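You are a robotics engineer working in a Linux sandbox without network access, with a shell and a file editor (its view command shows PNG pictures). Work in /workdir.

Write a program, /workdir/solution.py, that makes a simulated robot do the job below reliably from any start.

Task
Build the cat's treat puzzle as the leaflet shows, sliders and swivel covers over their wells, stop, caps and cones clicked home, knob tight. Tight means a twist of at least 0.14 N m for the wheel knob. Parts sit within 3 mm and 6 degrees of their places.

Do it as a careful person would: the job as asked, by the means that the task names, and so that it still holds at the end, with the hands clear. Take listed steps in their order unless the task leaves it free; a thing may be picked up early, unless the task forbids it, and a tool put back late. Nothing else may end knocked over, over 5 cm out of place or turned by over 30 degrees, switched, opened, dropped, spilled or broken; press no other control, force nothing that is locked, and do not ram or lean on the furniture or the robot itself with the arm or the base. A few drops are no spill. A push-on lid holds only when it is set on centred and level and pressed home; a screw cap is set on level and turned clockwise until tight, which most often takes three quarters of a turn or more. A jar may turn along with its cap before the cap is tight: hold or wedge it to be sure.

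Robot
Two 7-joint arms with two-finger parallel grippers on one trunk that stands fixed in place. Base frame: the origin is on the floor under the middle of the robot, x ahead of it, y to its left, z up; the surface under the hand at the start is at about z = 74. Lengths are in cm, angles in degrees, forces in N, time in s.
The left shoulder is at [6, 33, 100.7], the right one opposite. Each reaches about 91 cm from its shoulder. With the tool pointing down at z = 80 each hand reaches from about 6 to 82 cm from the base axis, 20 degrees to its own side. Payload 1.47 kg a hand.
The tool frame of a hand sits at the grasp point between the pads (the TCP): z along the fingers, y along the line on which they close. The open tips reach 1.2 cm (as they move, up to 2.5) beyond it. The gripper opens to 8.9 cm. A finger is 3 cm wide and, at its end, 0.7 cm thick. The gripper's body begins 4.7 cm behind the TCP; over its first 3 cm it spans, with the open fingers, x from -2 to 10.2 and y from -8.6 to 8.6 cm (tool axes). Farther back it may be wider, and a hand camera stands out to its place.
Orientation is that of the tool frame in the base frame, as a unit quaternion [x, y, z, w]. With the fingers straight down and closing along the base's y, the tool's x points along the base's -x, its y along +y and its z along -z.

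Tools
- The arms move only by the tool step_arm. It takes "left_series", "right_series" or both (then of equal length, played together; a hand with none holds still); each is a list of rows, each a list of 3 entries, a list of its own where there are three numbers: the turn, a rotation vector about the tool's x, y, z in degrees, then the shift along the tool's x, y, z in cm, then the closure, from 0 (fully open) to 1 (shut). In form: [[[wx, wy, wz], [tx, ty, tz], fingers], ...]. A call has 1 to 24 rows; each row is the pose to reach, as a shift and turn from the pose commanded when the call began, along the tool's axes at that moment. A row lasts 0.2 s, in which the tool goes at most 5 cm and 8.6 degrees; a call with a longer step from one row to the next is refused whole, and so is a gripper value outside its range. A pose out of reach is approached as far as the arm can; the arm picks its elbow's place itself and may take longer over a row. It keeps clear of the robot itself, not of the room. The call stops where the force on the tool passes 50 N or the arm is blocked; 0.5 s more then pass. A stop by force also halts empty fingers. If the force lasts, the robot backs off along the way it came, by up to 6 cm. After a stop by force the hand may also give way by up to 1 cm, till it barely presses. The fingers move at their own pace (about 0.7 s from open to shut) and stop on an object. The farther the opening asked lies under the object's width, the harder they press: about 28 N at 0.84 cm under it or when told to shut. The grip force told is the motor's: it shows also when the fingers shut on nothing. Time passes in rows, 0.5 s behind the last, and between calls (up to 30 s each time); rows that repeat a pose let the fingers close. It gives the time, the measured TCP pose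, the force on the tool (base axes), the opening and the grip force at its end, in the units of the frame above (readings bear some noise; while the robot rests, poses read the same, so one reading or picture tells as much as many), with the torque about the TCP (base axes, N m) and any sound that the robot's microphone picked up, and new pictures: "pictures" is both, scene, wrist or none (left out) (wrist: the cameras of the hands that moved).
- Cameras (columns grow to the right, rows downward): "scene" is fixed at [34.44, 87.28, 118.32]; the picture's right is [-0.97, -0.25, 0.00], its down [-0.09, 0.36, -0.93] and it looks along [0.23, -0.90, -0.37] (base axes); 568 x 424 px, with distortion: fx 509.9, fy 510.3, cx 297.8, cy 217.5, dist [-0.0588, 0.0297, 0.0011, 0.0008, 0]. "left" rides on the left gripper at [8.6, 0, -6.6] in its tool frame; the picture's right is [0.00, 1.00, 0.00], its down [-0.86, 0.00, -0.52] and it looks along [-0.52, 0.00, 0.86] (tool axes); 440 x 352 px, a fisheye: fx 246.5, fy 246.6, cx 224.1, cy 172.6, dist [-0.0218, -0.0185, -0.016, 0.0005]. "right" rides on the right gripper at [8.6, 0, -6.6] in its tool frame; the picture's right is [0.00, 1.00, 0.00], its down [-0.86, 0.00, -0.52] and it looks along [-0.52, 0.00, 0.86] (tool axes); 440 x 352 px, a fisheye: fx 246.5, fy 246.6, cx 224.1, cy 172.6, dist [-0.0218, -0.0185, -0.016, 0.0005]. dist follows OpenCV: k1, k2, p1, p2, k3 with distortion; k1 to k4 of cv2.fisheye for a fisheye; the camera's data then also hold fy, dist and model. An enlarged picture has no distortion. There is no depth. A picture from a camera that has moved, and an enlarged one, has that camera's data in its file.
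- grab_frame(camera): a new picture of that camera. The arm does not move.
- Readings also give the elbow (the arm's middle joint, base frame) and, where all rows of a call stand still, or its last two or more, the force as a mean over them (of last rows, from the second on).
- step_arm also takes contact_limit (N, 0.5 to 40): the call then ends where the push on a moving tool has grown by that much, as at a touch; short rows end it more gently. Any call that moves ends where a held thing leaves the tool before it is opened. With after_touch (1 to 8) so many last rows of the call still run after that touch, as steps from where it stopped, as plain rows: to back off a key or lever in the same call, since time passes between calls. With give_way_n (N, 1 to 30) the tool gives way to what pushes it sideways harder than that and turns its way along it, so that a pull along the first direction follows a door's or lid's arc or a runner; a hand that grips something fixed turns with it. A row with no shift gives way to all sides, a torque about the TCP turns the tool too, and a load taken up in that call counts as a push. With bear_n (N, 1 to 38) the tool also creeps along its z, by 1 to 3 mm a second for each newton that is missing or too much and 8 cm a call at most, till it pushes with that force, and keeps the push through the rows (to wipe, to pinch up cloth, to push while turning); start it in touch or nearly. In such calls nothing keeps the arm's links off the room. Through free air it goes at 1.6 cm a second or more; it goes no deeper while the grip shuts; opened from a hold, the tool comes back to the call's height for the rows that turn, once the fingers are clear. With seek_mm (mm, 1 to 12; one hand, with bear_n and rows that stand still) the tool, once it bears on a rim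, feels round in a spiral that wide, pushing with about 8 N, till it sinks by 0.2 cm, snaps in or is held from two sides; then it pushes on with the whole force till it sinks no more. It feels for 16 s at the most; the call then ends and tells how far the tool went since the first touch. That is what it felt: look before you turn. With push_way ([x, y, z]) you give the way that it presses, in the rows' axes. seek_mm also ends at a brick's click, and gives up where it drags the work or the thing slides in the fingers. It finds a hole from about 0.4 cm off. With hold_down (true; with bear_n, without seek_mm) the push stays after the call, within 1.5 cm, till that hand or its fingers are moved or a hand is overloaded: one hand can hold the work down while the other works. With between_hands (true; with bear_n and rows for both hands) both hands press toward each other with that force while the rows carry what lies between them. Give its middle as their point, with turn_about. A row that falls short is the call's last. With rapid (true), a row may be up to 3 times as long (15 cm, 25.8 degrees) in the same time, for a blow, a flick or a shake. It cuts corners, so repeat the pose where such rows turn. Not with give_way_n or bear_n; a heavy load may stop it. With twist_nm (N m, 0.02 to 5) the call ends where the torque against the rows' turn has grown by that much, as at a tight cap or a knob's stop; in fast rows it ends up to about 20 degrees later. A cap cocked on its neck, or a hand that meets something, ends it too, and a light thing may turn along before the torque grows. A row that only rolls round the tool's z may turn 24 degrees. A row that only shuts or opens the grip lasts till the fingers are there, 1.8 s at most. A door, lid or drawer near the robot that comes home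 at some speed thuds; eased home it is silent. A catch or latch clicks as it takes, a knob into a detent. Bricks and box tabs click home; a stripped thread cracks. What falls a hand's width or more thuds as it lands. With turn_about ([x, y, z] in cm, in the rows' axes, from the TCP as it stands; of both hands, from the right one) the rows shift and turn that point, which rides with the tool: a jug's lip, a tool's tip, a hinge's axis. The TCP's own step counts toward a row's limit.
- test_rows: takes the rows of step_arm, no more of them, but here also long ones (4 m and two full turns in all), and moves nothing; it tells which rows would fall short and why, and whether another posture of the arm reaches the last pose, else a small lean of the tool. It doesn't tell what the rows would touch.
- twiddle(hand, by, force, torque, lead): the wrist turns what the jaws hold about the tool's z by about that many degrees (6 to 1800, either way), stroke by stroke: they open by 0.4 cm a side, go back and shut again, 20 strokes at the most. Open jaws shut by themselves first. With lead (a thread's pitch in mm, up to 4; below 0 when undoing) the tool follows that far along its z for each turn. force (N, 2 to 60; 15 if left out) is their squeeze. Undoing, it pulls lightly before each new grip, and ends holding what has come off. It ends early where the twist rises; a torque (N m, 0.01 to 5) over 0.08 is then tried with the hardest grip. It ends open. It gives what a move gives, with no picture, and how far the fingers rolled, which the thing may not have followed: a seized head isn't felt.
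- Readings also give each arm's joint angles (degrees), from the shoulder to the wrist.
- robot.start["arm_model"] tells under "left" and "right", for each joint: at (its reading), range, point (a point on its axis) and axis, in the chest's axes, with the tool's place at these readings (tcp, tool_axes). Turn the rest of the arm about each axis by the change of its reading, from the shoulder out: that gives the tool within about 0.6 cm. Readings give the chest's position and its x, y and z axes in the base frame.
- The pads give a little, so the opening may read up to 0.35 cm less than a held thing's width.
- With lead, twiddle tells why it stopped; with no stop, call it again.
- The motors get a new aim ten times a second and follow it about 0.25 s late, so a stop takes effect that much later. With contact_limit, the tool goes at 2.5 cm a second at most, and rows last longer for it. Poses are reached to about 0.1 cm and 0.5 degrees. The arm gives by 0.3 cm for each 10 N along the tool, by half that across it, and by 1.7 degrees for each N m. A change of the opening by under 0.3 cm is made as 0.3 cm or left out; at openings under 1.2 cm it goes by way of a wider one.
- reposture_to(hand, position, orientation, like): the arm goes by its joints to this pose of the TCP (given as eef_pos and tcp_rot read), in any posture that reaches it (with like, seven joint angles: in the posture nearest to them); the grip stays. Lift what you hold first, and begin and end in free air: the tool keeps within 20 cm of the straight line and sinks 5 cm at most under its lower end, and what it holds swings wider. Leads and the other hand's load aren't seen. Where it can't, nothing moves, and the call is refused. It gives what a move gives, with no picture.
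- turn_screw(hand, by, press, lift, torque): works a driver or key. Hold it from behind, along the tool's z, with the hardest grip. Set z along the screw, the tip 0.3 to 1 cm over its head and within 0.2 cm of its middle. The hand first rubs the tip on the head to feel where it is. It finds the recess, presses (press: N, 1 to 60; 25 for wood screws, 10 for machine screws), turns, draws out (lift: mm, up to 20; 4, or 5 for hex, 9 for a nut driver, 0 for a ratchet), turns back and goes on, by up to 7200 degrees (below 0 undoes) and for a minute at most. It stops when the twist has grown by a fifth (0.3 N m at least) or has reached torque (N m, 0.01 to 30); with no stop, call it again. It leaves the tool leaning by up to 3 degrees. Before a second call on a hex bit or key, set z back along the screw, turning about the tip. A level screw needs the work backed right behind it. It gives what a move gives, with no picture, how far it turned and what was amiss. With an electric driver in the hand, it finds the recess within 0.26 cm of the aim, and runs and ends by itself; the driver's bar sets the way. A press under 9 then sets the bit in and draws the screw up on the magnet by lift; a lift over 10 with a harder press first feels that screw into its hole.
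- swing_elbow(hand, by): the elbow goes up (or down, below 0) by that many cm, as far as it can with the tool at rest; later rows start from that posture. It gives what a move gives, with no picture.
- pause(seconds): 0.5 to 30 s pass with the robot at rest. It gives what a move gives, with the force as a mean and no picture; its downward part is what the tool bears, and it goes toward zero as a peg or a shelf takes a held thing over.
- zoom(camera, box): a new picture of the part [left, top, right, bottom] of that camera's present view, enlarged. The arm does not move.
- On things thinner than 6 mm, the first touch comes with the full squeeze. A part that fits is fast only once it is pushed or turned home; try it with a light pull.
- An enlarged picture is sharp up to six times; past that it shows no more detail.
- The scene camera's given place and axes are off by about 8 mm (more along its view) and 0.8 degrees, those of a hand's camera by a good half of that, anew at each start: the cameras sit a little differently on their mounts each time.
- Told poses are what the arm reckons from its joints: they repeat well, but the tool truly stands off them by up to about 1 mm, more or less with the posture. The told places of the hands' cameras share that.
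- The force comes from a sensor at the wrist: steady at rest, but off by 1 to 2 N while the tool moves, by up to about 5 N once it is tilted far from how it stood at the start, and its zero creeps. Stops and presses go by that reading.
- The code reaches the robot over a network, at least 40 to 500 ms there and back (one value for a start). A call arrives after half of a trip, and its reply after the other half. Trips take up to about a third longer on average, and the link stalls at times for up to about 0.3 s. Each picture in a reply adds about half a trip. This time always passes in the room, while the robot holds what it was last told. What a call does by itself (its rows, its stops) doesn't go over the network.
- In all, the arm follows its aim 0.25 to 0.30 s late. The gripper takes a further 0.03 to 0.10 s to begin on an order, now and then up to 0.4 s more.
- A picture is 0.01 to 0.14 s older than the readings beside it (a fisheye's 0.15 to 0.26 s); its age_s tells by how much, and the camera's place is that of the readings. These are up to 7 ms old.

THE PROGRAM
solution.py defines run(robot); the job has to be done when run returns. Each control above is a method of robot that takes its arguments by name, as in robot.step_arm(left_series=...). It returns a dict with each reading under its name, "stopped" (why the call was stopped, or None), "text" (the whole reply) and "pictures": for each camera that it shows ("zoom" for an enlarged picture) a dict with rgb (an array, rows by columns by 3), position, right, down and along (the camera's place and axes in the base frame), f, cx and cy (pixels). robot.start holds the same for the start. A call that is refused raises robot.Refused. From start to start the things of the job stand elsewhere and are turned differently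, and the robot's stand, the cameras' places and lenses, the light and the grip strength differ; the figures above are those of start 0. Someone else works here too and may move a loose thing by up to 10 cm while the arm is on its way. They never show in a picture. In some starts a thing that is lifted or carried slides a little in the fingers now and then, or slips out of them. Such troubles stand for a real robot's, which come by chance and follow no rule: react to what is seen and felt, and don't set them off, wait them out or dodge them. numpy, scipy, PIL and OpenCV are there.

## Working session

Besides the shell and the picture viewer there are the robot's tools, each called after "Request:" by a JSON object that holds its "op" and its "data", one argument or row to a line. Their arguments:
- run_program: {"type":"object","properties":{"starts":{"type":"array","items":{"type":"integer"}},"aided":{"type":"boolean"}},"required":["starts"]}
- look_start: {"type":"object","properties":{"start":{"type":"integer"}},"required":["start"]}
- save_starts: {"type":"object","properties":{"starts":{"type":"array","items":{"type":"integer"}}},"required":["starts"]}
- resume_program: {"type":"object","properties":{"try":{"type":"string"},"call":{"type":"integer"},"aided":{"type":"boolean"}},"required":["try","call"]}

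Start 0 reads:
time_s: 0.0
left_eef_pos: [48.84, 21.6, 99.36]
left_tcp_rot: [0.001, 1.0, 0.0, 0.0]
left_contact_force: [0.1, 0.0, 0.1]
left_torque: [0.01, 0.02, 0.0]
left_finger_gap: 8.88
left_finger_force: 0.2
left_joint angles: [102.3, -32.7, -73.3, 117.3, -32.3, 75.6, -139.3]
left_elbow: [14.0, 46.1, 126.2]
right_eef_pos: [56.8, -22.76, 99.28]
right_tcp_rot: [0.0, 1.0, 0.0, 0.0]
right_contact_force: [0.0, 0.0, 0.0]
right_torque: [-0.01, 0.0, 0.0]
right_finger_gap: 8.88
right_finger_force: 0.1
right_joint angles: [-56.1, 39.4, 88.4, 100.0, -39.9, 81.3, -140.9]
right_elbow: [20.81, -45.6, 123.3]
chest position: [0.02, 0.0, 100.7]
chest axes: [[1.0, 0.0, 0.0], [0.0, 1.0, 0.0], [0.0, 0.0, 1.0]]
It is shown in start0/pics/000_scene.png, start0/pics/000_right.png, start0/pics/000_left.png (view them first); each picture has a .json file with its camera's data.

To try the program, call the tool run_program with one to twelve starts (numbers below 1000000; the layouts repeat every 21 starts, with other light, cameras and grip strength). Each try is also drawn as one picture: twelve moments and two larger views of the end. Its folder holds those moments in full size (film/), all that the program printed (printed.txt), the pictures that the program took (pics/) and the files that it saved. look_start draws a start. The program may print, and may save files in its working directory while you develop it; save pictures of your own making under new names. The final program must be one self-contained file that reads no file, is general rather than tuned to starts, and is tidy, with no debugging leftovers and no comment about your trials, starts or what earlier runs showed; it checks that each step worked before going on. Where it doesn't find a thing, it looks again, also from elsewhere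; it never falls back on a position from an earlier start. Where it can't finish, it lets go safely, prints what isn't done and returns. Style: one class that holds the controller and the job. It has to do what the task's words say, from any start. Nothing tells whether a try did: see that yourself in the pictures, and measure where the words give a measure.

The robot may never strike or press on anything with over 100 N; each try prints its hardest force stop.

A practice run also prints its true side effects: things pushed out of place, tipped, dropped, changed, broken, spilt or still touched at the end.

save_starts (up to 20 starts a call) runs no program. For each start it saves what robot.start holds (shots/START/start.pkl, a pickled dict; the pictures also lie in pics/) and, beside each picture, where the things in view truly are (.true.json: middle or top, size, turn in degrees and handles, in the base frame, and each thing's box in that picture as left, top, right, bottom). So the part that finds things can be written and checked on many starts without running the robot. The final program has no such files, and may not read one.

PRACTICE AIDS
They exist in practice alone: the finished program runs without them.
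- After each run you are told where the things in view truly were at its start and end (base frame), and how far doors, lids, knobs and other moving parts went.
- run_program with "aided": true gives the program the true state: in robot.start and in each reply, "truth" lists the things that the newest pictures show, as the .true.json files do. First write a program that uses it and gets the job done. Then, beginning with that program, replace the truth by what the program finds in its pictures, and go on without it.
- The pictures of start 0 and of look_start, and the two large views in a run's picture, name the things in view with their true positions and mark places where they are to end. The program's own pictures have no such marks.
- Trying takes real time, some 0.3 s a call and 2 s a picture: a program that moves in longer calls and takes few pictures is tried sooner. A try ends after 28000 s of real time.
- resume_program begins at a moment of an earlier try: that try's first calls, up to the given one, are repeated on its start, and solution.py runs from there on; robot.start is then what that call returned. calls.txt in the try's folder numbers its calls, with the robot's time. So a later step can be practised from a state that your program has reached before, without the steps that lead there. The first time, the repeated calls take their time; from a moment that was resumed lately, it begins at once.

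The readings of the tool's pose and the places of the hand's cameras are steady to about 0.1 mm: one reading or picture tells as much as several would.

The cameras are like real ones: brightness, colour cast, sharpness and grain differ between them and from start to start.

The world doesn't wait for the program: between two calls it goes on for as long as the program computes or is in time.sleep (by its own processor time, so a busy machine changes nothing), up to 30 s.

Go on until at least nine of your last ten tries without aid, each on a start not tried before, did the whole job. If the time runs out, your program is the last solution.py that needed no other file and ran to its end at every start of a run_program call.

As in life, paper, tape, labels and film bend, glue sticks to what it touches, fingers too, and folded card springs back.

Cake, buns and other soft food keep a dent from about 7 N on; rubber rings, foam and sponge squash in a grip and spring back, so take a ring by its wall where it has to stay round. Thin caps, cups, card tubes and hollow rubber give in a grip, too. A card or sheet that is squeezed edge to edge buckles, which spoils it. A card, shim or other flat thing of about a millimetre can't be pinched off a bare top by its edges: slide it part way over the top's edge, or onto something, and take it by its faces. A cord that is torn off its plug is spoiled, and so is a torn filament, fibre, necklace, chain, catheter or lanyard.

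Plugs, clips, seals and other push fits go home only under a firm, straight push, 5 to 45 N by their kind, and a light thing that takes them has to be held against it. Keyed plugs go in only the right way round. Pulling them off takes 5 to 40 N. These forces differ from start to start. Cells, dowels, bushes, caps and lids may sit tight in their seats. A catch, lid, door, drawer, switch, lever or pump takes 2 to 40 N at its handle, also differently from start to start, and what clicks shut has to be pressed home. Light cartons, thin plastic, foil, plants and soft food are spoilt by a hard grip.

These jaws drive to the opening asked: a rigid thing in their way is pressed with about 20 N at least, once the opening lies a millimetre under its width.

```bash
cd /workdir && ls -laR . | head -50 && cat start0/pics/*.json; nproc; python3 -V
```

```text
.:
total 16
drwxr-xr-x  4 agent agent 4096 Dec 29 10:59 .
drwxr-xr-x 22 root  root  4096 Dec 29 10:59 ..
drwxr-xr-x  2 agent agent 4096 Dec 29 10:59 pics
drwxr-xr-x  3 agent agent 4096 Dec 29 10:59 start0

./pics:
total 8
drwxr-xr-x 2 agent agent 4096 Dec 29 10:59 .
drwxr-xr-x 4 agent agent 4096 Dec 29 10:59 ..

./start0:
total 12
drwxr-xr-x 3 agent agent 4096 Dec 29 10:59 .
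drwxr-xr-x 4 agent agent 4096 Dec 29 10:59 ..
drwxr-xr-x 2 agent agent 4096 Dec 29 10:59 pics

./start0/pics:
total 820
drwxr-xr-x 2 agent agent   4096 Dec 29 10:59 .
drwxr-xr-x 3 agent agent   4096 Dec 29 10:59 ..
-rw-r--r-- 1 agent agent    265 Jan  1  1970 000_left.json
-rw-r--r-- 1 agent agent 214784 Jan  1  1970 000_left.png
-rw-r--r-- 1 agent agent    271 Jan  1  1970 000_right.json
-rw-r--r-- 1 agent agent 243157 Jan  1  1970 000_right.png
-rw-r--r-- 1 agent agent    274 Jan  1  1970 000_scene.json
-rw-r--r-- 1 agent agent 354196 Jan  1  1970 000_scene.png
{"position": [40.2, 21.65, 106.0], "right": [-0.0005, 1.0, -0.0002], "down": [0.8549, 0.0004, 0.519], "along": [0.519, -0.0, -0.8549], "f": 246.5, "cx": 224.1, "cy": 172.6, "fy": 246.6, "dist": [-0.0218, -0.0185, -0.016, 0.0005], "model": "fisheye", "age_s": 0.251}{"position": [48.12, -22.68, 105.89], "right": [-0.0007, 1.0, -0.0005], "down": [0.8551, 0.0009, 0.5185], "along": [0.5185, -0.0001, -0.8551], "f": 246.5, "cx": 224.1, "cy": 172.6, "fy": 246.6, "dist": [-0.0218, -0.0185, -0.016, 0.0005], "model": "fisheye", "age_s": 0.2}{"position": [34.44, 87.28, 118.32], "right": [-0.9682, -0.2503, 0.0], "down": [-0.0932, 0.3607, -0.928], "along": [0.2323, -0.8985, -0.3725], "f": 509.9, "cx": 297.8, "cy": 217.5, "fy": 510.3, "dist": [-0.0588, 0.0297, 0.0011, 0.0008, 0], "model": "radial", "age_s": 0.041}2
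Python 3.13.15
```

View /workdir/start0/pics/000_scene.png

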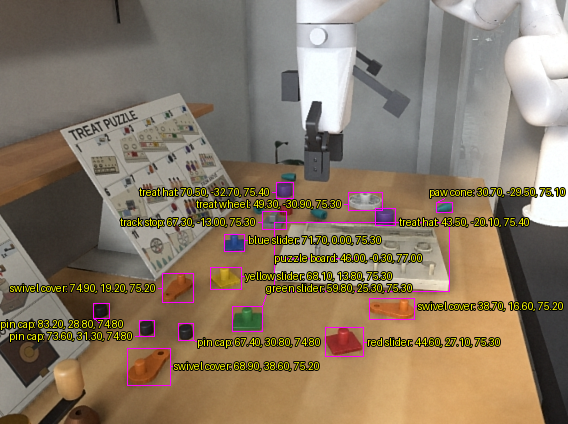

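View /workdir/start0/pics/000_right.png

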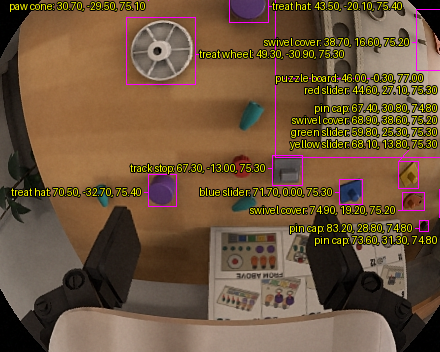

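View /workdir/start0/pics/000_left.png

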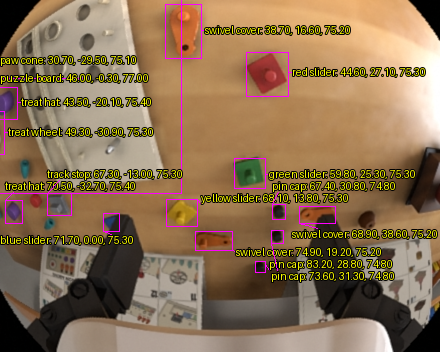

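Request:
{"op": "save_starts", "data": {
  "starts": [0,1,2,3,4,5,6,7,8,9,10,11,12,13,14,15,16,17,18,19]
}}

```text
shots/0: start.pkl, pics/000_scene.true.json, pics/000_right.true.json, pics/000_left.true.json
shots/1: start.pkl, pics/000_scene.true.json, pics/000_right.true.json, pics/000_left.true.json
shots/2: start.pkl, pics/000_scene.true.json, pics/000_right.true.json, pics/000_left.true.json
shots/3: start.pkl, pics/000_scene.true.json, pics/000_right.true.json, pics/000_left.true.json
shots/4: start.pkl, pics/000_scene.true.json, pics/000_right.true.json, pics/000_left.true.json
shots/5: start.pkl, pics/000_scene.true.json, pics/000_right.true.json, pics/000_left.true.json
shots/6: start.pkl, pics/000_scene.true.json, pics/000_right.true.json, pics/000_left.true.json
shots/7: start.pkl, pics/000_scene.true.json, pics/000_right.true.json, pics/000_left.true.json
shots/8: start.pkl, pics/000_scene.true.json, pics/000_right.true.json, pics/000_left.true.json
shots/9: start.pkl, pics/000_scene.true.json, pics/000_right.true.json, pics/000_left.true.json
shots/10: start.pkl, pics/000_scene.true.json, pics/000_right.true.json, pics/000_left.true.json
shots/11: start.pkl, pics/000_scene.true.json, pics/000_right.true.json, pics/000_left.true.json
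shots/12: start.pkl, pics/000_scene.true.json, pics/000_right.true.json, pics/000_left.true.json
shots/13: start.pkl, pics/000_scene.true.json, pics/000_right.true.json, pics/000_left.true.json
shots/14: start.pkl, pics/000_scene.true.json, pics/000_right.true.json, pics/000_left.true.json
shots/15: start.pkl, pics/000_scene.true.json, pics/000_right.true.json, pics/000_left.true.json
shots/16: start.pkl, pics/000_scene.true.json, pics/000_right.true.json, pics/000_left.true.json
shots/17: start.pkl, pics/000_scene.true.json, pics/000_right.true.json, pics/000_left.true.json
shots/18: start.pkl, pics/000_scene.true.json, pics/000_right.true.json, pics/000_left.true.json
shots/19: start.pkl, pics/000_scene.true.json, pics/000_right.true.json, pics/000_left.true.json
```

```bash
cd /workdir && ls shots/0 shots/0/pics && python3 -c "
import pickle,json
s=pickle.load(open('shots/0/start.pkl','rb'))
for k,v in s.items():
    if k=='pictures':
        for c,p in v.items(): print(c,{a:(b if a!='rgb' else b.shape) for a,b in p.items()})
    else: print(k,':',v)
"; cat shots/0/pics/000_scene.true.json; echo; cat shots/0/pics/000_right.true.json; echo;  cat shots/0/pics/000_left.true.json; pip list 2>/dev/null
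```

```text
shots/0:
pics
start.pkl

shots/0/pics:
000_left.json
000_left.png
000_left.true.json
000_right.json
000_right.png
000_right.true.json
000_scene.json
000_scene.png
000_scene.true.json
stopped : None
text : time_s: 0.0
left_eef_pos: [48.84, 21.6, 99.36]
left_tcp_rot: [0.001, 1.0, 0.0, 0.0]
left_contact_force: [0.1, 0.0, 0.1]
left_torque: [0.01, 0.02, 0.0]
left_finger_gap: 8.88
left_finger_force: 0.2
left_joint angles: [102.3, -32.7, -73.3, 117.3, -32.3, 75.6, -139.3]
left_elbow: [14.0, 46.1, 126.2]
right_eef_pos: [56.8, -22.76, 99.28]
right_tcp_rot: [0.0, 1.0, 0.0, 0.0]
right_contact_force: [0.0, 0.0, 0.0]
right_torque: [-0.01, 0.0, 0.0]
right_finger_gap: 8.88
right_finger_force: 0.1
right_joint angles: [-56.1, 39.4, 88.4, 100.0, -39.9, 81.3, -140.9]
right_elbow: [20.81, -45.6, 123.3]
chest position: [0.02, 0.0, 100.7]
chest axes: [[1.0, 0.0, 0.0], [0.0, 1.0, 0.0], [0.0, 0.0, 1.0]]
time_s : 0.0
left_eef_pos : [48.84, 21.6, 99.36]
left_tcp_rot : [0.001, 1.0, 0.0, 0.0]
left_contact_force : [0.1, 0.0, 0.1]
left_torque : [0.01, 0.02, 0.0]
left_finger_gap : 8.88
left_finger_force : 0.2
left_joint angles : [102.3, -32.7, -73.3, 117.3, -32.3, 75.6, -139.3]
left_elbow : [14.0, 46.1, 126.2]
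right_eef_pos : [56.8, -22.76, 99.28]
right_tcp_rot : [0.0, 1.0, 0.0, 0.0]
right_contact_force : [0.0, 0.0, 0.0]
right_torque : [-0.01, 0.0, 0.0]
right_finger_gap : 8.88
right_finger_force : 0.1
right_joint angles : [-56.1, 39.4, 88.4, 100.0, -39.9, 81.3, -140.9]
right_elbow : [20.81, -45.6, 123.3]
chest position : [0.02, 0.0, 100.7]
chest axes : [[1.0, 0.0, 0.0], [0.0, 1.0, 0.0], [0.0, 0.0, 1.0]]
scene {'position': array([ 34.44,  87.28, 118.32]), 'right': array([-0.9682, -0.2503,  0.    ]), 'down': array([-0.0932,  0.3607, -0.928 ]), 'along': array([ 0.2323, -0.8985, -0.3725]), 'f': 509.9, 'cx': 297.8, 'cy': 217.5, 'fy': 510.3, 'dist': array([-0.0588,  0.0297,  0.0011,  0.0008,  0.    ]), 'model': 'radial', 'age_s': 0.041, 'rgb': (424, 568, 3)}
right {'position': array([ 48.12, -22.68, 105.89]), 'right': array([-7.e-04,  1.e+00, -5.e-04]), 'down': array([0.8551, 0.0009, 0.5185]), 'along': array([ 5.185e-01, -1.000e-04, -8.551e-01]), 'f': 246.5, 'cx': 224.1, 'cy': 172.6, 'fy': 246.6, 'dist': array([-0.0218, -0.0185, -0.016 ,  0.0005]), 'model': 'fisheye', 'age_s': 0.2, 'rgb': (352, 440, 3)}
left {'position': array([ 40.2 ,  21.65, 106.  ]), 'right': array([-5.e-04,  1.e+00, -2.e-04]), 'down': array([8.549e-01, 4.000e-04, 5.190e-01]), 'along': array([ 0.519 , -0.    , -0.8549]), 'f': 246.5, 'cx': 224.1, 'cy': 172.6, 'fy': 246.6, 'dist': array([-0.0218, -0.0185, -0.016 ,  0.0005]), 'model': 'fisheye', 'age_s': 0.251, 'rgb': (352, 440, 3)}
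arm_model : {'left': {'at': [102.29, -32.67, -73.35, 117.26, -32.27, 75.62, -139.3], 'range': [[-175.0, 175.0], [-116.0, 118.0], [-175.0, 175.0], [-3.0, 181.0], [-175.0, 175.0], [-95.0, 178.0], [-175.0, 175.0]], 'point': [[6.0, 33.0, 0.0], [6.0, 33.0, 0.0], [9.37, 48.45, 24.67], [14.01, 46.14, 25.48], [43.08, 26.56, 23.33], [43.08, 26.56, 23.33], [48.84, 21.59, 13.63]], 'axis': [[0.0, 0.0, -1.0], [0.9771, -0.2129, 0.0], [-0.1149, -0.5274, -0.8418], [0.4517, 0.727, -0.5171], [-0.7338, 0.6324, 0.248], [0.6528, 0.7575, 0.0001], [-0.0003, 0.0001, 1.0]], 'slides': [False, False, False, False, False, False, False], 'tcp': [48.84, 21.59, -1.35], 'tool_axes': [[-1.0, 0.001, -0.0003], [0.0009, 1.0, -0.0001], [0.0003, -0.0001, -1.0]]}, 'right': {'at': [-56.07, 39.4, 88.44, 99.97, -39.93, 81.35, -140.87], 'range': [[-175.0, 175.0], [-116.0, 118.0], [-175.0, 175.0], [-3.0, 181.0], [-175.0, 175.0], [-95.0, 178.0], [-175.0, 175.0]], 'point': [[6.0, -33.0, 0.0], [6.0, -33.0, 0.0], [16.38, -48.43, 22.64], [20.8, -45.59, 22.55], [50.9, -27.53, 23.26], [50.9, -27.53, 23.26], [56.8, -22.74, 13.56]], 'axis': [[0.0, 0.0, 1.0], [0.8298, 0.5581, 0.0], [0.3542, -0.5266, 0.7728], [-0.4086, 0.6561, 0.6345], [0.7671, 0.6235, -0.1508], [-0.6308, 0.776, -0.0001], [-0.0002, -0.0003, -1.0]], 'slides': [False, False, False, False, False, False, False], 'tcp': [56.8, -22.75, -1.42], 'tool_axes': [[-1.0, 0.0004, 0.0002], [0.0004, 1.0, -0.0003], [-0.0002, -0.0003, -1.0]]}}
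{"time_s": 0.0, "things": [{"name": "puzzle board", "centre": [46.0, -0.3, 77.0], "size": [30.0, 21.0, 6.0], "yaw": 7.0, "tilt": 0, "foot_top_z": [74.0, 80.0], "box": [274, 222, 449, 291]}, {"name": "red slider", "centre": [44.6, 27.1, 75.3], "size": [4.0, 4.4, 2.6], "yaw": 121.0, "tilt": 0, "foot_top_z": [74.0, 76.6], "box": [325, 327, 363, 356]}, {"name": "yellow slider", "centre": [68.1, 13.8, 75.3], "size": [4.0, 4.4, 2.6], "yaw": 50.0, "tilt": 0, "foot_top_z": [74.0, 76.6], "box": [210, 267, 241, 289]}, {"name": "green slider", "centre": [59.8, 25.3, 75.3], "size": [4.0, 4.4, 2.6], "yaw": 105.0, "tilt": 0, "foot_top_z": [74.0, 76.6], "box": [232, 306, 262, 331]}, {"name": "blue slider", "centre": [71.7, 0.0, 75.3], "size": [4.0, 4.4, 2.6], "yaw": -160.0, "tilt": 0, "foot_top_z": [74.0, 76.6], "box": [224, 234, 244, 251]}, {"name": "swivel cover", "centre": [38.7, 16.6, 75.2], "size": [3.8, 7.1, 2.4], "yaw": -90.0, "tilt": 0, "foot_top_z": [74.0, 76.4], "box": [369, 298, 414, 319]}, {"name": "swivel cover", "centre": [68.9, 38.6, 75.2], "size": [3.8, 7.1, 2.4], "yaw": 172.0, "tilt": 0, "foot_top_z": [74.0, 76.4], "box": [127, 348, 170, 385]}, {"name": "swivel cover", "centre": [74.9, 19.2, 75.2], "size": [3.8, 7.1, 2.4], "yaw": -4.0, "tilt": 0, "foot_top_z": [74.0, 76.4], "box": [162, 273, 193, 302]}, {"name": "treat hat", "centre": [70.5, -32.7, 75.4], "size": [4.2, 4.2, 2.8], "yaw": -1.0, "tilt": 0, "foot_top_z": [74.0, 76.8], "box": [276, 182, 293, 198]}, {"name": "treat hat", "centre": [43.5, -20.1, 75.4], "size": [4.2, 4.2, 2.8], "yaw": 62.0, "tilt": 0, "foot_top_z": [74.0, 76.8], "box": [375, 208, 395, 225]}, {"name": "treat wheel", "centre": [49.3, -30.9, 75.3], "size": [8.2, 8.2, 2.6], "yaw": -91.0, "tilt": 0, "foot_top_z": [74.0, 76.5], "box": [348, 192, 382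, 210]}, {"name": "track stop", "centre": [67.3, -13.0, 75.3], "size": [4.3, 4.4, 2.6], "yaw": -87.0, "tilt": 0, "foot_top_z": [74.0, 76.6], "box": [262, 211, 286, 229]}, {"name": "pin cap", "centre": [67.4, 30.8, 74.8], "size": [2.0, 2.0, 1.6], "yaw": -109.0, "tilt": 0, "foot_top_z": [74.0, 75.6], "box": [178, 323, 193, 340]}, {"name": "pin cap", "centre": [83.2, 28.8, 74.8], "size": [2.0, 2.0, 1.6], "yaw": -100.0, "tilt": 0, "foot_top_z": [74.0, 75.6], "box": [93, 303, 109, 318]}, {"name": "pin cap", "centre": [73.6, 31.3, 74.8], "size": [2.0, 2.0, 1.6], "yaw": 25.0, "tilt": 0, "foot_top_z": [74.0, 75.6], "box": [139, 320, 154, 336]}, {"name": "paw cone", "centre": [30.7, -29.5, 75.1], "size": [2.2, 2.2, 3.9], "yaw": 46.0, "tilt": 90, "foot_top_z": [74.0, 76.2], "box": [436, 202, 452, 212]}]}
{"time_s": 0.0, "things": [{"name": "puzzle board", "centre": [46.0, -0.3, 77.0], "size": [30.0, 21.0, 6.0], "yaw": 7.0, "tilt": 0, "foot_top_z": [74.0, 80.0], "box": [275, -71, 471, 157]}, {"name": "red slider", "centre": [44.6, 27.1, 75.3], "size": [4.0, 4.4, 2.6], "yaw": 121.0, "tilt": 0, "foot_top_z": [74.0, 76.6], "box": [448, 60, 470, 100]}, {"name": "yellow slider", "centre": [68.1, 13.8, 75.3], "size": [4.0, 4.4, 2.6], "yaw": 50.0, "tilt": 0, "foot_top_z": [74.0, 76.6], "box": [398, 161, 418, 188]}, {"name": "green slider", "centre": [59.8, 25.3, 75.3], "size": [4.0, 4.4, 2.6], "yaw": 105.0, "tilt": 0, "foot_top_z": [74.0, 76.6], "box": [440, 128, 456, 154]}, {"name": "blue slider", "centre": [71.7, 0.0, 75.3], "size": [4.0, 4.4, 2.6], "yaw": -160.0, "tilt": 0, "foot_top_z": [74.0, 76.6], "box": [339, 179, 362, 204]}, {"name": "swivel cover", "centre": [38.7, 16.6, 75.2], "size": [3.8, 7.1, 2.4], "yaw": -90.0, "tilt": 0, "foot_top_z": [74.0, 76.4], "box": [416, 9, 458, 70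]}, {"name": "swivel cover", "centre": [68.9, 38.6, 75.2], "size": [3.8, 7.1, 2.4], "yaw": 172.0, "tilt": 0, "foot_top_z": [74.0, 76.4], "box": [453, 171, 466, 185]}, {"name": "swivel cover", "centre": [74.9, 19.2, 75.2], "size": [3.8, 7.1, 2.4], "yaw": -4.0, "tilt": 0, "foot_top_z": [74.0, 76.4], "box": [402, 192, 424, 210]}, {"name": "treat hat", "centre": [70.5, -32.7, 75.4], "size": [4.2, 4.2, 2.8], "yaw": -1.0, "tilt": 0, "foot_top_z": [74.0, 76.8], "box": [148, 174, 176, 206]}, {"name": "treat hat", "centre": [43.5, -20.1, 75.4], "size": [4.2, 4.2, 2.8], "yaw": 62.0, "tilt": 0, "foot_top_z": [74.0, 76.8], "box": [229, -13, 268, 22]}, {"name": "treat wheel", "centre": [49.3, -30.9, 75.3], "size": [8.2, 8.2, 2.6], "yaw": -91.0, "tilt": 0, "foot_top_z": [74.0, 76.5], "box": [126, 17, 195, 84]}, {"name": "track stop", "centre": [67.3, -13.0, 75.3], "size": [4.3, 4.4, 2.6], "yaw": -87.0, "tilt": 0, "foot_top_z": [74.0, 76.6], "box": [272, 155, 302, 185]}, {"name": "pin cap", "centre": [67.4, 30.8, 74.8], "size": [2.0, 2.0, 1.6], "yaw": -109.0, "tilt": 0, "foot_top_z": [74.0, 75.6], "box": [446, 168, 454, 179]}, {"name": "pin cap", "centre": [83.2, 28.8, 74.8], "size": [2.0, 2.0, 1.6], "yaw": -100.0, "tilt": 0, "foot_top_z": [74.0, 75.6], "box": [419, 220, 428, 231]}, {"name": "pin cap", "centre": [73.6, 31.3, 74.8], "size": [2.0, 2.0, 1.6], "yaw": 25.0, "tilt": 0, "foot_top_z": [74.0, 75.6], "box": [439, 189, 447, 200]}, {"name": "paw cone", "centre": [30.7, -29.5, 75.1], "size": [2.2, 2.2, 3.9], "yaw": 46.0, "tilt": 90, "foot_top_z": [74.0, 76.2], "box": [152, -77, 192, -55]}]}
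{"time_s": 0.0, "things": [{"name": "puzzle board", "centre": [46.0, -0.3, 77.0], "size": [30.0, 21.0, 6.0], "yaw": 7.0, "tilt": 0, "foot_top_z": [74.0, 80.0], "box": [-9, -32, 181, 193]}, {"name": "red slider", "centre": [44.6, 27.1, 75.3], "size": [4.0, 4.4, 2.6], "yaw": 121.0, "tilt": 0, "foot_top_z": [74.0, 76.6], "box": [246, 52, 288, 96]}, {"name": "yellow slider", "centre": [68.1, 13.8, 75.3], "size": [4.0, 4.4, 2.6], "yaw": 50.0, "tilt": 0, "foot_top_z": [74.0, 76.6], "box": [166, 199, 197, 226]}, {"name": "green slider", "centre": [59.8, 25.3, 75.3], "size": [4.0, 4.4, 2.6], "yaw": 105.0, "tilt": 0, "foot_top_z": [74.0, 76.6], "box": [234, 158, 265, 188]}, {"name": "blue slider", "centre": [71.7, 0.0, 75.3], "size": [4.0, 4.4, 2.6], "yaw": -160.0, "tilt": 0, "foot_top_z": [74.0, 76.6], "box": [103, 213, 119, 231]}, {"name": "swivel cover", "centre": [38.7, 16.6, 75.2], "size": [3.8, 7.1, 2.4], "yaw": -90.0, "tilt": 0, "foot_top_z": [74.0, 76.4], "box": [165, 4, 201, 58]}, {"name": "swivel cover", "centre": [68.9, 38.6, 75.2], "size": [3.8, 7.1, 2.4], "yaw": 172.0, "tilt": 0, "foot_top_z": [74.0, 76.4], "box": [299, 206, 335, 223]}, {"name": "swivel cover", "centre": [74.9, 19.2, 75.2], "size": [3.8, 7.1, 2.4], "yaw": -4.0, "tilt": 0, "foot_top_z": [74.0, 76.4], "box": [195, 231, 232, 250]}, {"name": "treat hat", "centre": [70.5, -32.7, 75.4], "size": [4.2, 4.2, 2.8], "yaw": -1.0, "tilt": 0, "foot_top_z": [74.0, 76.8], "box": [5, 200, 22, 223]}, {"name": "treat hat", "centre": [43.5, -20.1, 75.4], "size": [4.2, 4.2, 2.8], "yaw": 62.0, "tilt": 0, "foot_top_z": [74.0, 76.8], "box": [-7, 87, 17, 119]}, {"name": "treat wheel", "centre": [49.3, -30.9, 75.3], "size": [8.2, 8.2, 2.6], "yaw": -91.0, "tilt": 0, "foot_top_z": [74.0, 76.5], "box": [-19, 111, 4, 154]}, {"name":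 "track stop", "centre": [67.3, -13.0, 75.3], "size": [4.3, 4.4, 2.6], "yaw": -87.0, "tilt": 0, "foot_top_z": [74.0, 76.6], "box": [47, 193, 71, 215]}, {"name": "pin cap", "centre": [67.4, 30.8, 74.8], "size": [2.0, 2.0, 1.6], "yaw": -109.0, "tilt": 0, "foot_top_z": [74.0, 75.6], "box": [272, 204, 285, 219]}, {"name": "pin cap", "centre": [83.2, 28.8, 74.8], "size": [2.0, 2.0, 1.6], "yaw": -100.0, "tilt": 0, "foot_top_z": [74.0, 75.6], "box": [255, 261, 265, 272]}, {"name": "pin cap", "centre": [73.6, 31.3, 74.8], "size": [2.0, 2.0, 1.6], "yaw": 25.0, "tilt": 0, "foot_top_z": [74.0, 75.6], "box": [271, 230, 283, 243]}, {"name": "paw cone", "centre": [30.7, -29.5, 75.1], "size": [2.2, 2.2, 3.9], "yaw": 46.0, "tilt": 90, "foot_top_z": [74.0, 76.2], "box": [-11, 59, -8, 65]}]}
```

Request:
{"op": "save_starts", "data": {
  "starts": [20]
}}

```text
shots/20: start.pkl, pics/000_scene.true.json, pics/000_right.true.json, pics/000_left.true.json
```

```bash
cd /workdir && mkdir -p v && python3 -c "
import pickle,json,cv2,numpy as np
ims=[]
for i in range(21):
    s=pickle.load(open(f'shots/{i}/start.pkl','rb'))
    im=s['pictures']['scene']['rgb'][...,::-1].copy()
    cv2.putText(im,str(i),(5,25),0,1,(0,0,255),2)
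    ims.append(im)
    print(i,s['pictures']['scene']['position'],s['left_eef_pos'],s['right_eef_pos'],s['chest position'])
for k in range(4):
    l=ims[k*6:k*6+6]
    while len(l)<6:l.append(l[0]*0)
    cv2.imwrite(f'v/sc{k}.png',np.vstack([np.hstack(l[:3]),np.hstack(l[3:])]))
"; python3 -c "import numpy,scipy,cv2,PIL;print(numpy.__version__,scipy.__version__,cv2.__version__,PIL.__version__)"; python3 -m pip list 2>/dev/null; free -g
```

```text
0 [ 34.44  87.28 118.32] [48.84, 21.6, 99.36] [56.8, -22.76, 99.28] [0.02, 0.0, 100.7]
1 [  5.03  79.   119.84] [36.14, 15.04, 108.15] [43.67, -15.35, 101.88] [-0.01, -0.0, 100.69]
2 [-12.98  88.08 113.33] [48.93, 21.44, 99.04] [43.14, -16.72, 99.62] [-0.01, -0.02, 100.71]
3 [ -1.33  64.98 124.37] [42.75, 17.54, 105.73] [39.48, -24.23, 109.36] [-0.01, -0.01, 100.67]
4 [ -2.38  79.71 123.67] [45.12, 10.28, 99.63] [43.12, -26.59, 109.36] [-0.01, -0.02, 100.7]
5 [ -8.94  78.74 112.52] [56.95, 32.06, 102.83] [42.68, -18.03, 105.17] [-0.0, 0.01, 100.7]
6 [ 41.27  93.37 127.12] [37.87, 26.63, 106.02] [54.0, -8.17, 104.56] [-0.01, 0.03, 100.7]
7 [ 15.59  73.17 112.94] [43.53, 15.8, 105.17] [40.53, -22.42, 107.92] [-0.01, -0.02, 100.69]
8 [ -1.09 116.16 124.61] [42.31, 18.84, 105.42] [41.95, -19.55, 106.86] [-0.02, -0.0, 100.72]
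9 [ 33.23  81.47 115.97] [44.81, 11.57, 99.35] [38.42, -25.86, 109.38] [0.01, -0.01, 100.71]
10 [ 36.28  97.4  106.98] [44.67, 28.85, 100.83] [43.11, -16.79, 99.69] [-0.0, -0.01, 100.69]
11 [ 42.44 -95.24 116.48] [42.55, 18.23, 105.4] [44.54, -12.38, 100.22] [0.0, 0.01, 100.69]
12 [ -5.59 100.54 138.54] [36.47, 14.22, 108.77] [54.21, -20.49, 98.76] [0.0, 0.0, 100.71]
13 [ -7.67 120.08 133.46] [40.45, 22.45, 104.11] [45.74, -65.96, 108.3] [-0.02, -0.01, 100.7]
14 [ -7.51 111.11 134.71] [44.22, 13.74, 106.29] [41.02, -21.49, 104.52] [0.0, 0.01, 100.7]
15 [ -5.63  91.14 123.9 ] [36.85, 28.0, 109.24] [44.77, -11.66, 101.8] [0.0, -0.01, 100.69]
16 [ 16.65  94.95 112.16] [42.49, 18.43, 106.63] [43.43, -16.26, 104.21] [0.01, 0.01, 100.71]
17 [ 24.81  80.3  117.42] [45.23, 9.73, 100.97] [41.03, -21.41, 102.65] [0.0, -0.0, 100.69]
18 [ 14.38  72.43 127.45] [44.32, 13.15, 104.34] [43.92, -24.15, 109.25] [-0.0, 0.01, 100.69]
19 [  4.12  79.75 107.61] [36.85, 13.3, 108.25] [57.44, -28.16, 99.36] [0.01, 0.0, 100.68]
20 [ 23.48  92.12 126.82] [40.47, 22.42, 104.7] [43.89, -14.79, 102.14] [-0.01, 0.0, 100.71]
2.3.5 1.16.1 4.12.0 12.3.0
               total        used        free      shared  buff/cache   available
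Mem:               3           0           3           0           0           3
Swap:              0           0           0
```

View /workdir/v/sc0.png

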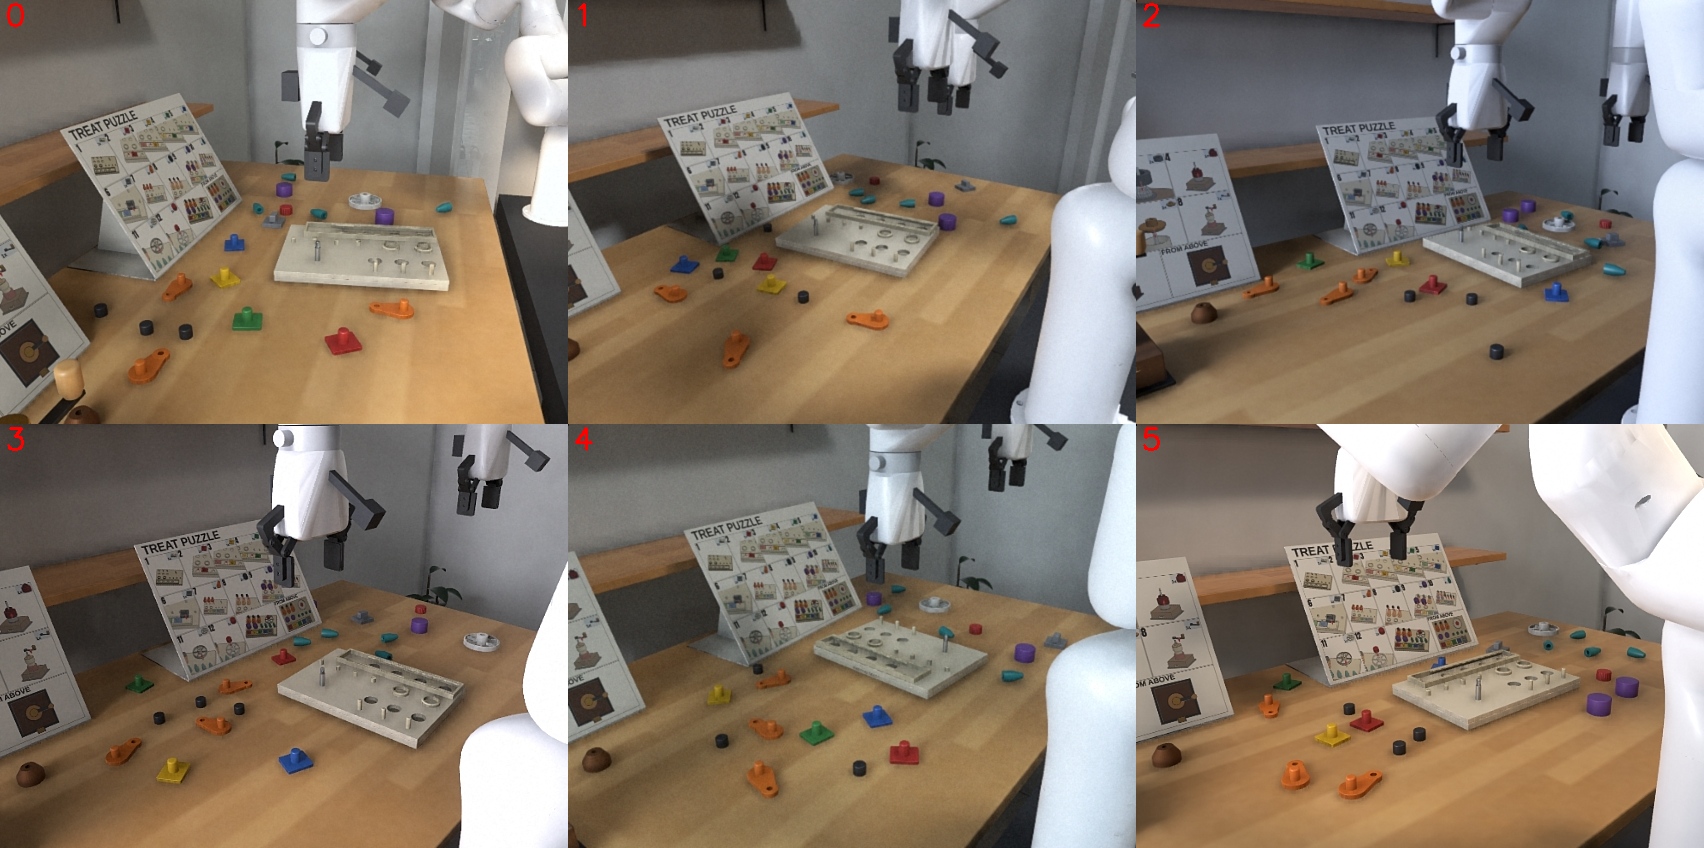

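View /workdir/v/sc1.png

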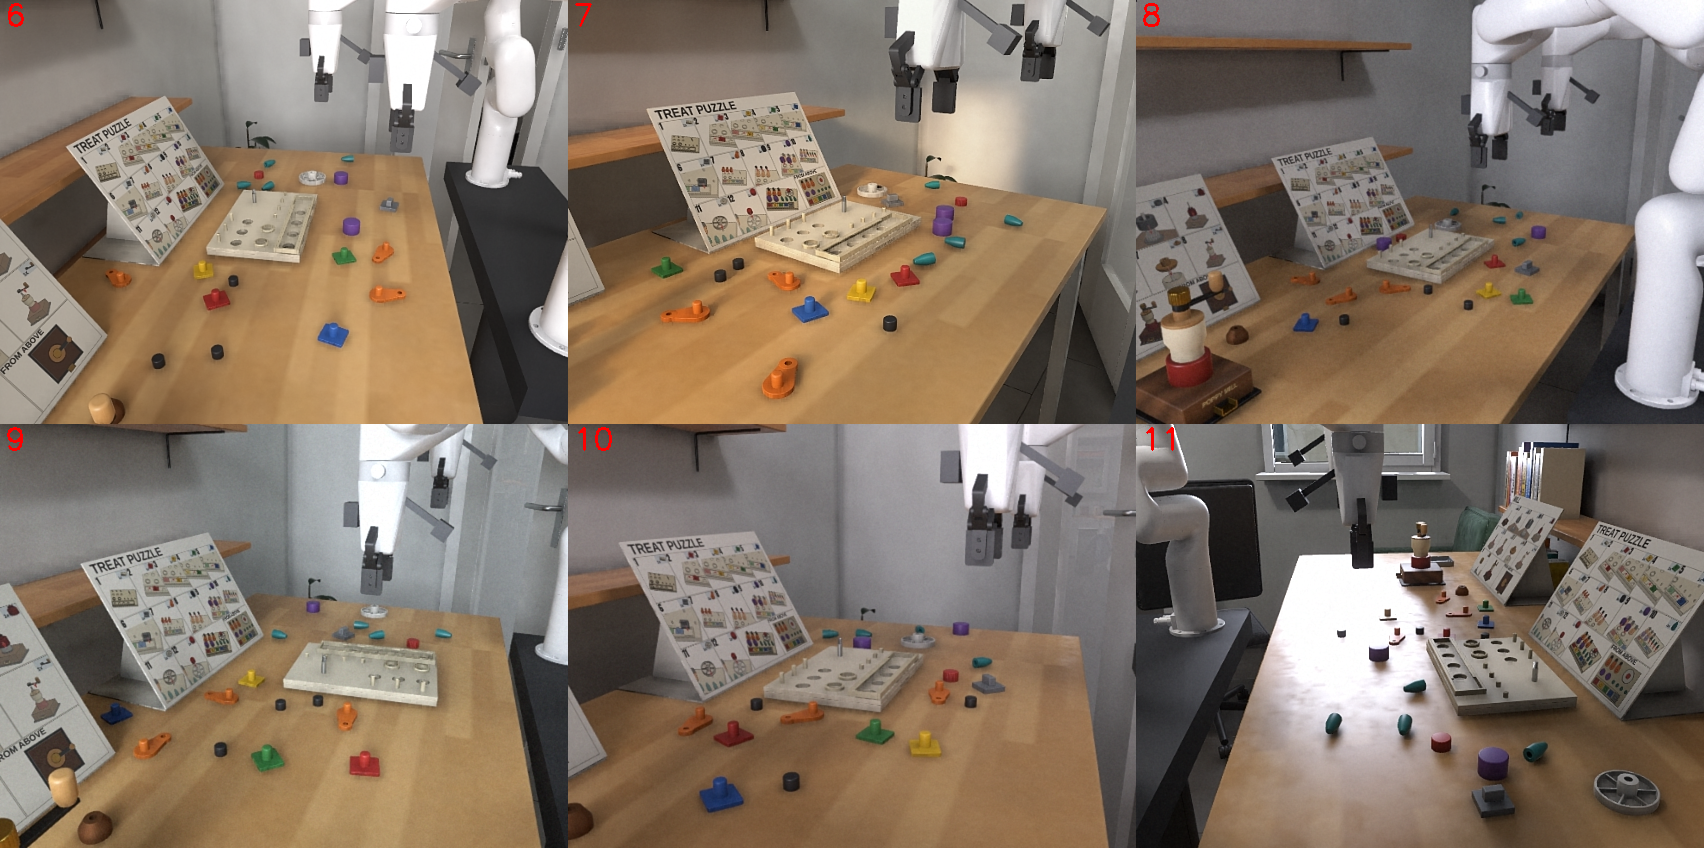

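View /workdir/v/sc2.png

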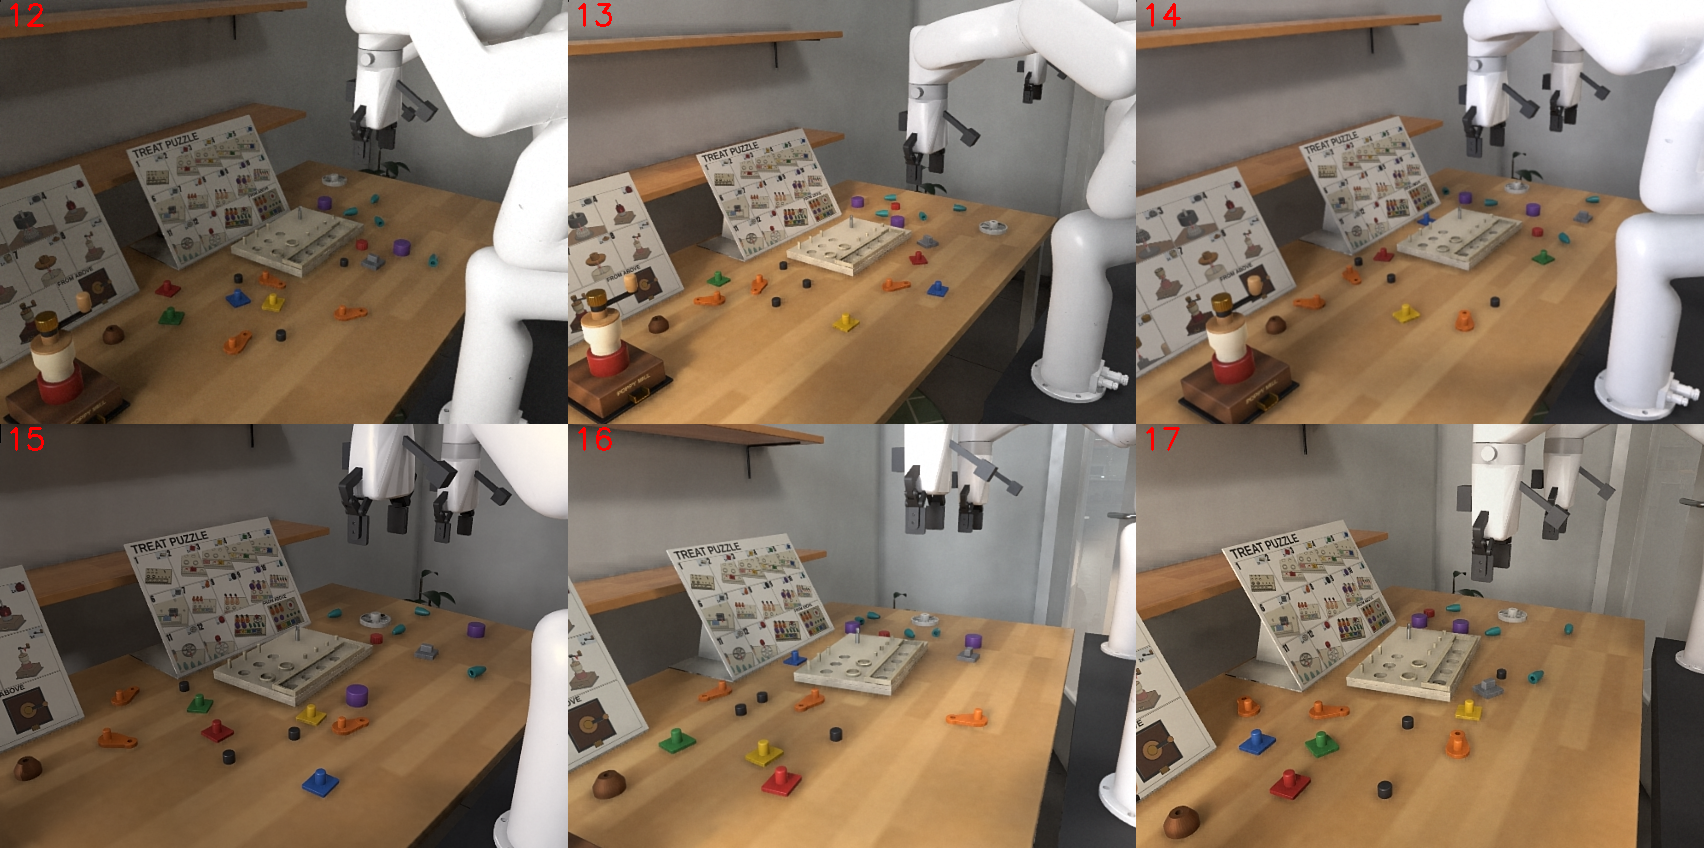

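```bash
cd /workdir && python3 -c "
import json
for i in range(21):
    T={}
    for c in ['scene','left','right']:
        for t in json.load(open(f'shots/{i}/pics/000_{c}.true.json'))['things']:
            T[(t['name'],tuple(t['centre']))]=t
    print(i,len(T),' | '.join(f\"{t['name'].replace('slider','s').replace('swivel cover','sw').replace('treat ','').replace('pin cap','cap').replace('puzzle ','')} {t['centre'][0]:.0f},{t['centre'][1]:.0f}\"+(f\" y{t['yaw']:.0f}\" if 'board' in t['name'] else '')+(f\" T{t['tilt']}\" if t['tilt'] else '') for t in T.values()))
"
```

```text
0 16 board 46,-0 y7 | red s 45,27 | yellow s 68,14 | green s 60,25 | blue s 72,0 | sw 39,17 | sw 69,39 | sw 75,19 | hat 70,-33 | hat 44,-20 | wheel 49,-31 | track stop 67,-13 | cap 67,31 | cap 83,29 | cap 74,31 | paw cone 31,-30 T90
1 16 board 55,5 y7 | red s 65,24 | yellow s 58,30 | green s 74,26 | blue s 78,34 | sw 50,46 | sw 38,28 | sw 72,42 | hat 42,-12 | hat 50,-24 | wheel 83,-25 | track stop 48,-39 | cap 76,12 | cap 50,30 | cap 69,33 | paw cone 71,-17 T90
2 16 board 59,1 y-5 | red s 56,24 | yellow s 71,21 | green s 81,35 | blue s 39,10 | sw 75,49 | sw 64,40 | sw 68,30 | hat 79,-34 | hat 76,-22 | wheel 64,-26 | track stop 48,-25 | cap 32,34 | cap 47,24 | cap 55,31 | paw cone 50,-19 T90
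3 16 board 48,-5 y5 | red s 72,-5 | yellow s 56,34 | green s 84,24 | blue s 44,20 | sw 70,11 | sw 66,37 | sw 62,22 | hat 88,-31 | hat 58,-40 | wheel 43,-43 | track stop 73,-36 | cap 70,28 | cap 62,16 | cap 69,19 | paw cone 72,-21 T90
4 16 board 56,-8 y175 | red s 35,21 | yellow s 72,26 | green s 50,24 | blue s 45,15 | sw 58,28 | sw 48,38 | sw 69,16 | hat 34,-24 | hat 80,-33 | wheel 66,-40 | track stop 32,-35 | cap 38,28 | cap 75,14 | cap 60,36 | paw cone 80,-45 T90
5 16 board 58,5 y87 | red s 61,31 | yellow s 60,38 | green s 87,32 | blue s 73,3 | sw 54,48 | sw 46,43 | sw 78,41 | hat 38,-2 | hat 39,-13 | wheel 77,-38 | track stop 73,-15 | cap 50,33 | cap 67,31 | cap 52,28 | paw cone 67,-38 T90
6 16 board 66,4 y-90 | red s 69,34 | yellow s 75,26 | green s 46,16 | blue s 46,40 | sw 37,28 | sw 92,31 | sw 38,14 | hat 45,4 | hat 50,-24 | wheel 59,-25 | track stop 36,-10 | cap 64,47 | cap 68,28 | cap 73,51 | paw cone 71,-16 T90
7 16 board 72,-6 y-91 | red s 52,4 | yellow s 55,13 | green s 88,26 | blue s 58,22 | sw 72,34 | sw 51,36 | sw 68,17 | hat 60,-28 | hat 56,-20 | wheel 85,-36 | track stop 75,-31 | cap 79,17 | cap 78,23 | cap 46,19 | paw cone 51,-14 T90
8 16 board 66,-0 y-90 | red s 50,-3 | yellow s 44,14 | green s 36,13 | blue s 68,45 | sw 84,28 | sw 70,32 | sw 63,22 | hat 81,1 | hat 48,-30 | wheel 75,-25 | track stop 41,-3 | cap 45,22 | cap 56,20 | cap 63,40 | paw cone 63,-36 T90
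9 16 board 49,-6 y5 | red s 42,26 | yellow s 71,5 | green s 57,30 | blue s 88,27 | sw 76,32 | sw 48,14 | sw 73,14 | hat 89,-27 | hat 74,-46 | wheel 56,-50 | track stop 60,-27 | cap 55,10 | cap 64,30 | cap 61,14 | paw cone 51,-28 T90
10 16 board 72,4 y-90 | red s 78,35 | yellow s 51,30 | green s 59,28 | blue s 70,50 | sw 54,8 | sw 72,25 | sw 86,33 | hat 58,-42 | hat 77,-18 | wheel 66,-28 | track stop 46,1 | cap 64,45 | cap 81,23 | cap 48,10 | paw cone 88,-26 T90
11 16 board 69,-4 y-89 | red s 64,18 | yellow s 52,35 | green s 79,40 | blue s 76,26 | sw 71,35 | sw 53,19 | sw 69,49 | hat 48,9 | hat 61,-35 | wheel 77,-43 | track stop 59,-42 | cap 40,23 | cap 59,23 | cap 73,16 | paw cone 53,-8 T90
12 16 board 65,-4 y-90 | red s 75,33 | yellow s 53,24 | green s 67,40 | blue s 60,27 | sw 38,17 | sw 50,38 | sw 58,17 | hat 72,-26 | hat 41,-13 | wheel 80,-46 | track stop 44,-4 | cap 65,20 | cap 45,32 | cap 49,0 | paw cone 32,-13 T90
13 16 board 71,4 y-90 | red s 52,3 | yellow s 49,38 | green s 86,39 | blue s 40,15 | sw 49,18 | sw 76,36 | sw 81,47 | hat 68,-16 | hat 89,-26 | wheel 43,-29 | track stop 54,-8 | cap 67,40 | cap 78,25 | cap 67,29 | paw cone 77,-21 T90
14 16 board 61,-6 y-90 | red s 72,14 | yellow s 52,33 | green s 38,-5 | blue s 76,-11 | sw 40,29 | sw 72,26 | sw 72,40 | hat 75,-31 | hat 52,-32 | wheel 66,-50 | track stop 38,-35 | cap 38,20 | cap 75,20 | cap 63,23 | paw cone 66,-32 T90
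15 16 board 66,14 y-83 | red s 58,44 | yellow s 49,29 | green s 67,40 | blue s 35,42 | sw 42,27 | sw 68,56 | sw 81,47 | hat 44,-28 | hat 46,19 | wheel 68,-19 | track stop 47,-9 | cap 47,36 | cap 50,47 | cap 75,37 | paw cone 61,-32 T90
16 16 board 61,2 y-85 | red s 51,49 | yellow s 58,44 | green s 72,48 | blue s 76,8 | sw 33,20 | sw 61,26 | sw 80,30 | hat 42,-21 | hat 75,-19 | wheel 60,-37 | track stop 41,-11 | cap 70,35 | cap 51,35 | cap 70,29 | paw cone 53,-26 T90
17 16 board 64,-6 y-83 | red s 64,39 | yellow s 48,10 | green s 65,29 | blue s 75,33 | sw 85,24 | sw 46,20 | sw 70,20 | hat 63,-28 | hat 75,-28 | wheel 54,-45 | track stop 47,0 | cap 46,-7 | cap 56,18 | cap 51,34 | paw cone 71,-42 T90
18 16 board 62,-7 y-88 | red s 55,22 | yellow s 41,4 | green s 66,15 | blue s 44,14 | sw 60,31 | sw 36,34 | sw 75,32 | hat 42,-15 | hat 67,-46 | wheel 86,-34 | track stop 31,-34 | cap 75,21 | cap 57,16 | cap 76,5 | paw cone 40,-6 T90
19 16 board 66,1 y-83 | red s 46,2 | yellow s 63,43 | green s 76,43 | blue s 57,33 | sw 68,23 | sw 45,19 | sw 67,33 | hat 82,-30 | hat 67,-28 | wheel 70,-43 | track stop 51,-35 | cap 51,10 | cap 86,24 | cap 76,26 | paw cone 75,-30 T90
20 16 board 54,0 y6 | red s 69,17 | yellow s 55,31 | green s 30,27 | blue s 75,34 | sw 57,20 | sw 68,29 | sw 59,51 | hat 74,-14 | hat 46,-24 | wheel 70,-32 | track stop 50,-40 | cap 37,18 | cap 73,43 | cap 83,30 | paw cone 77,-23 T90
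```

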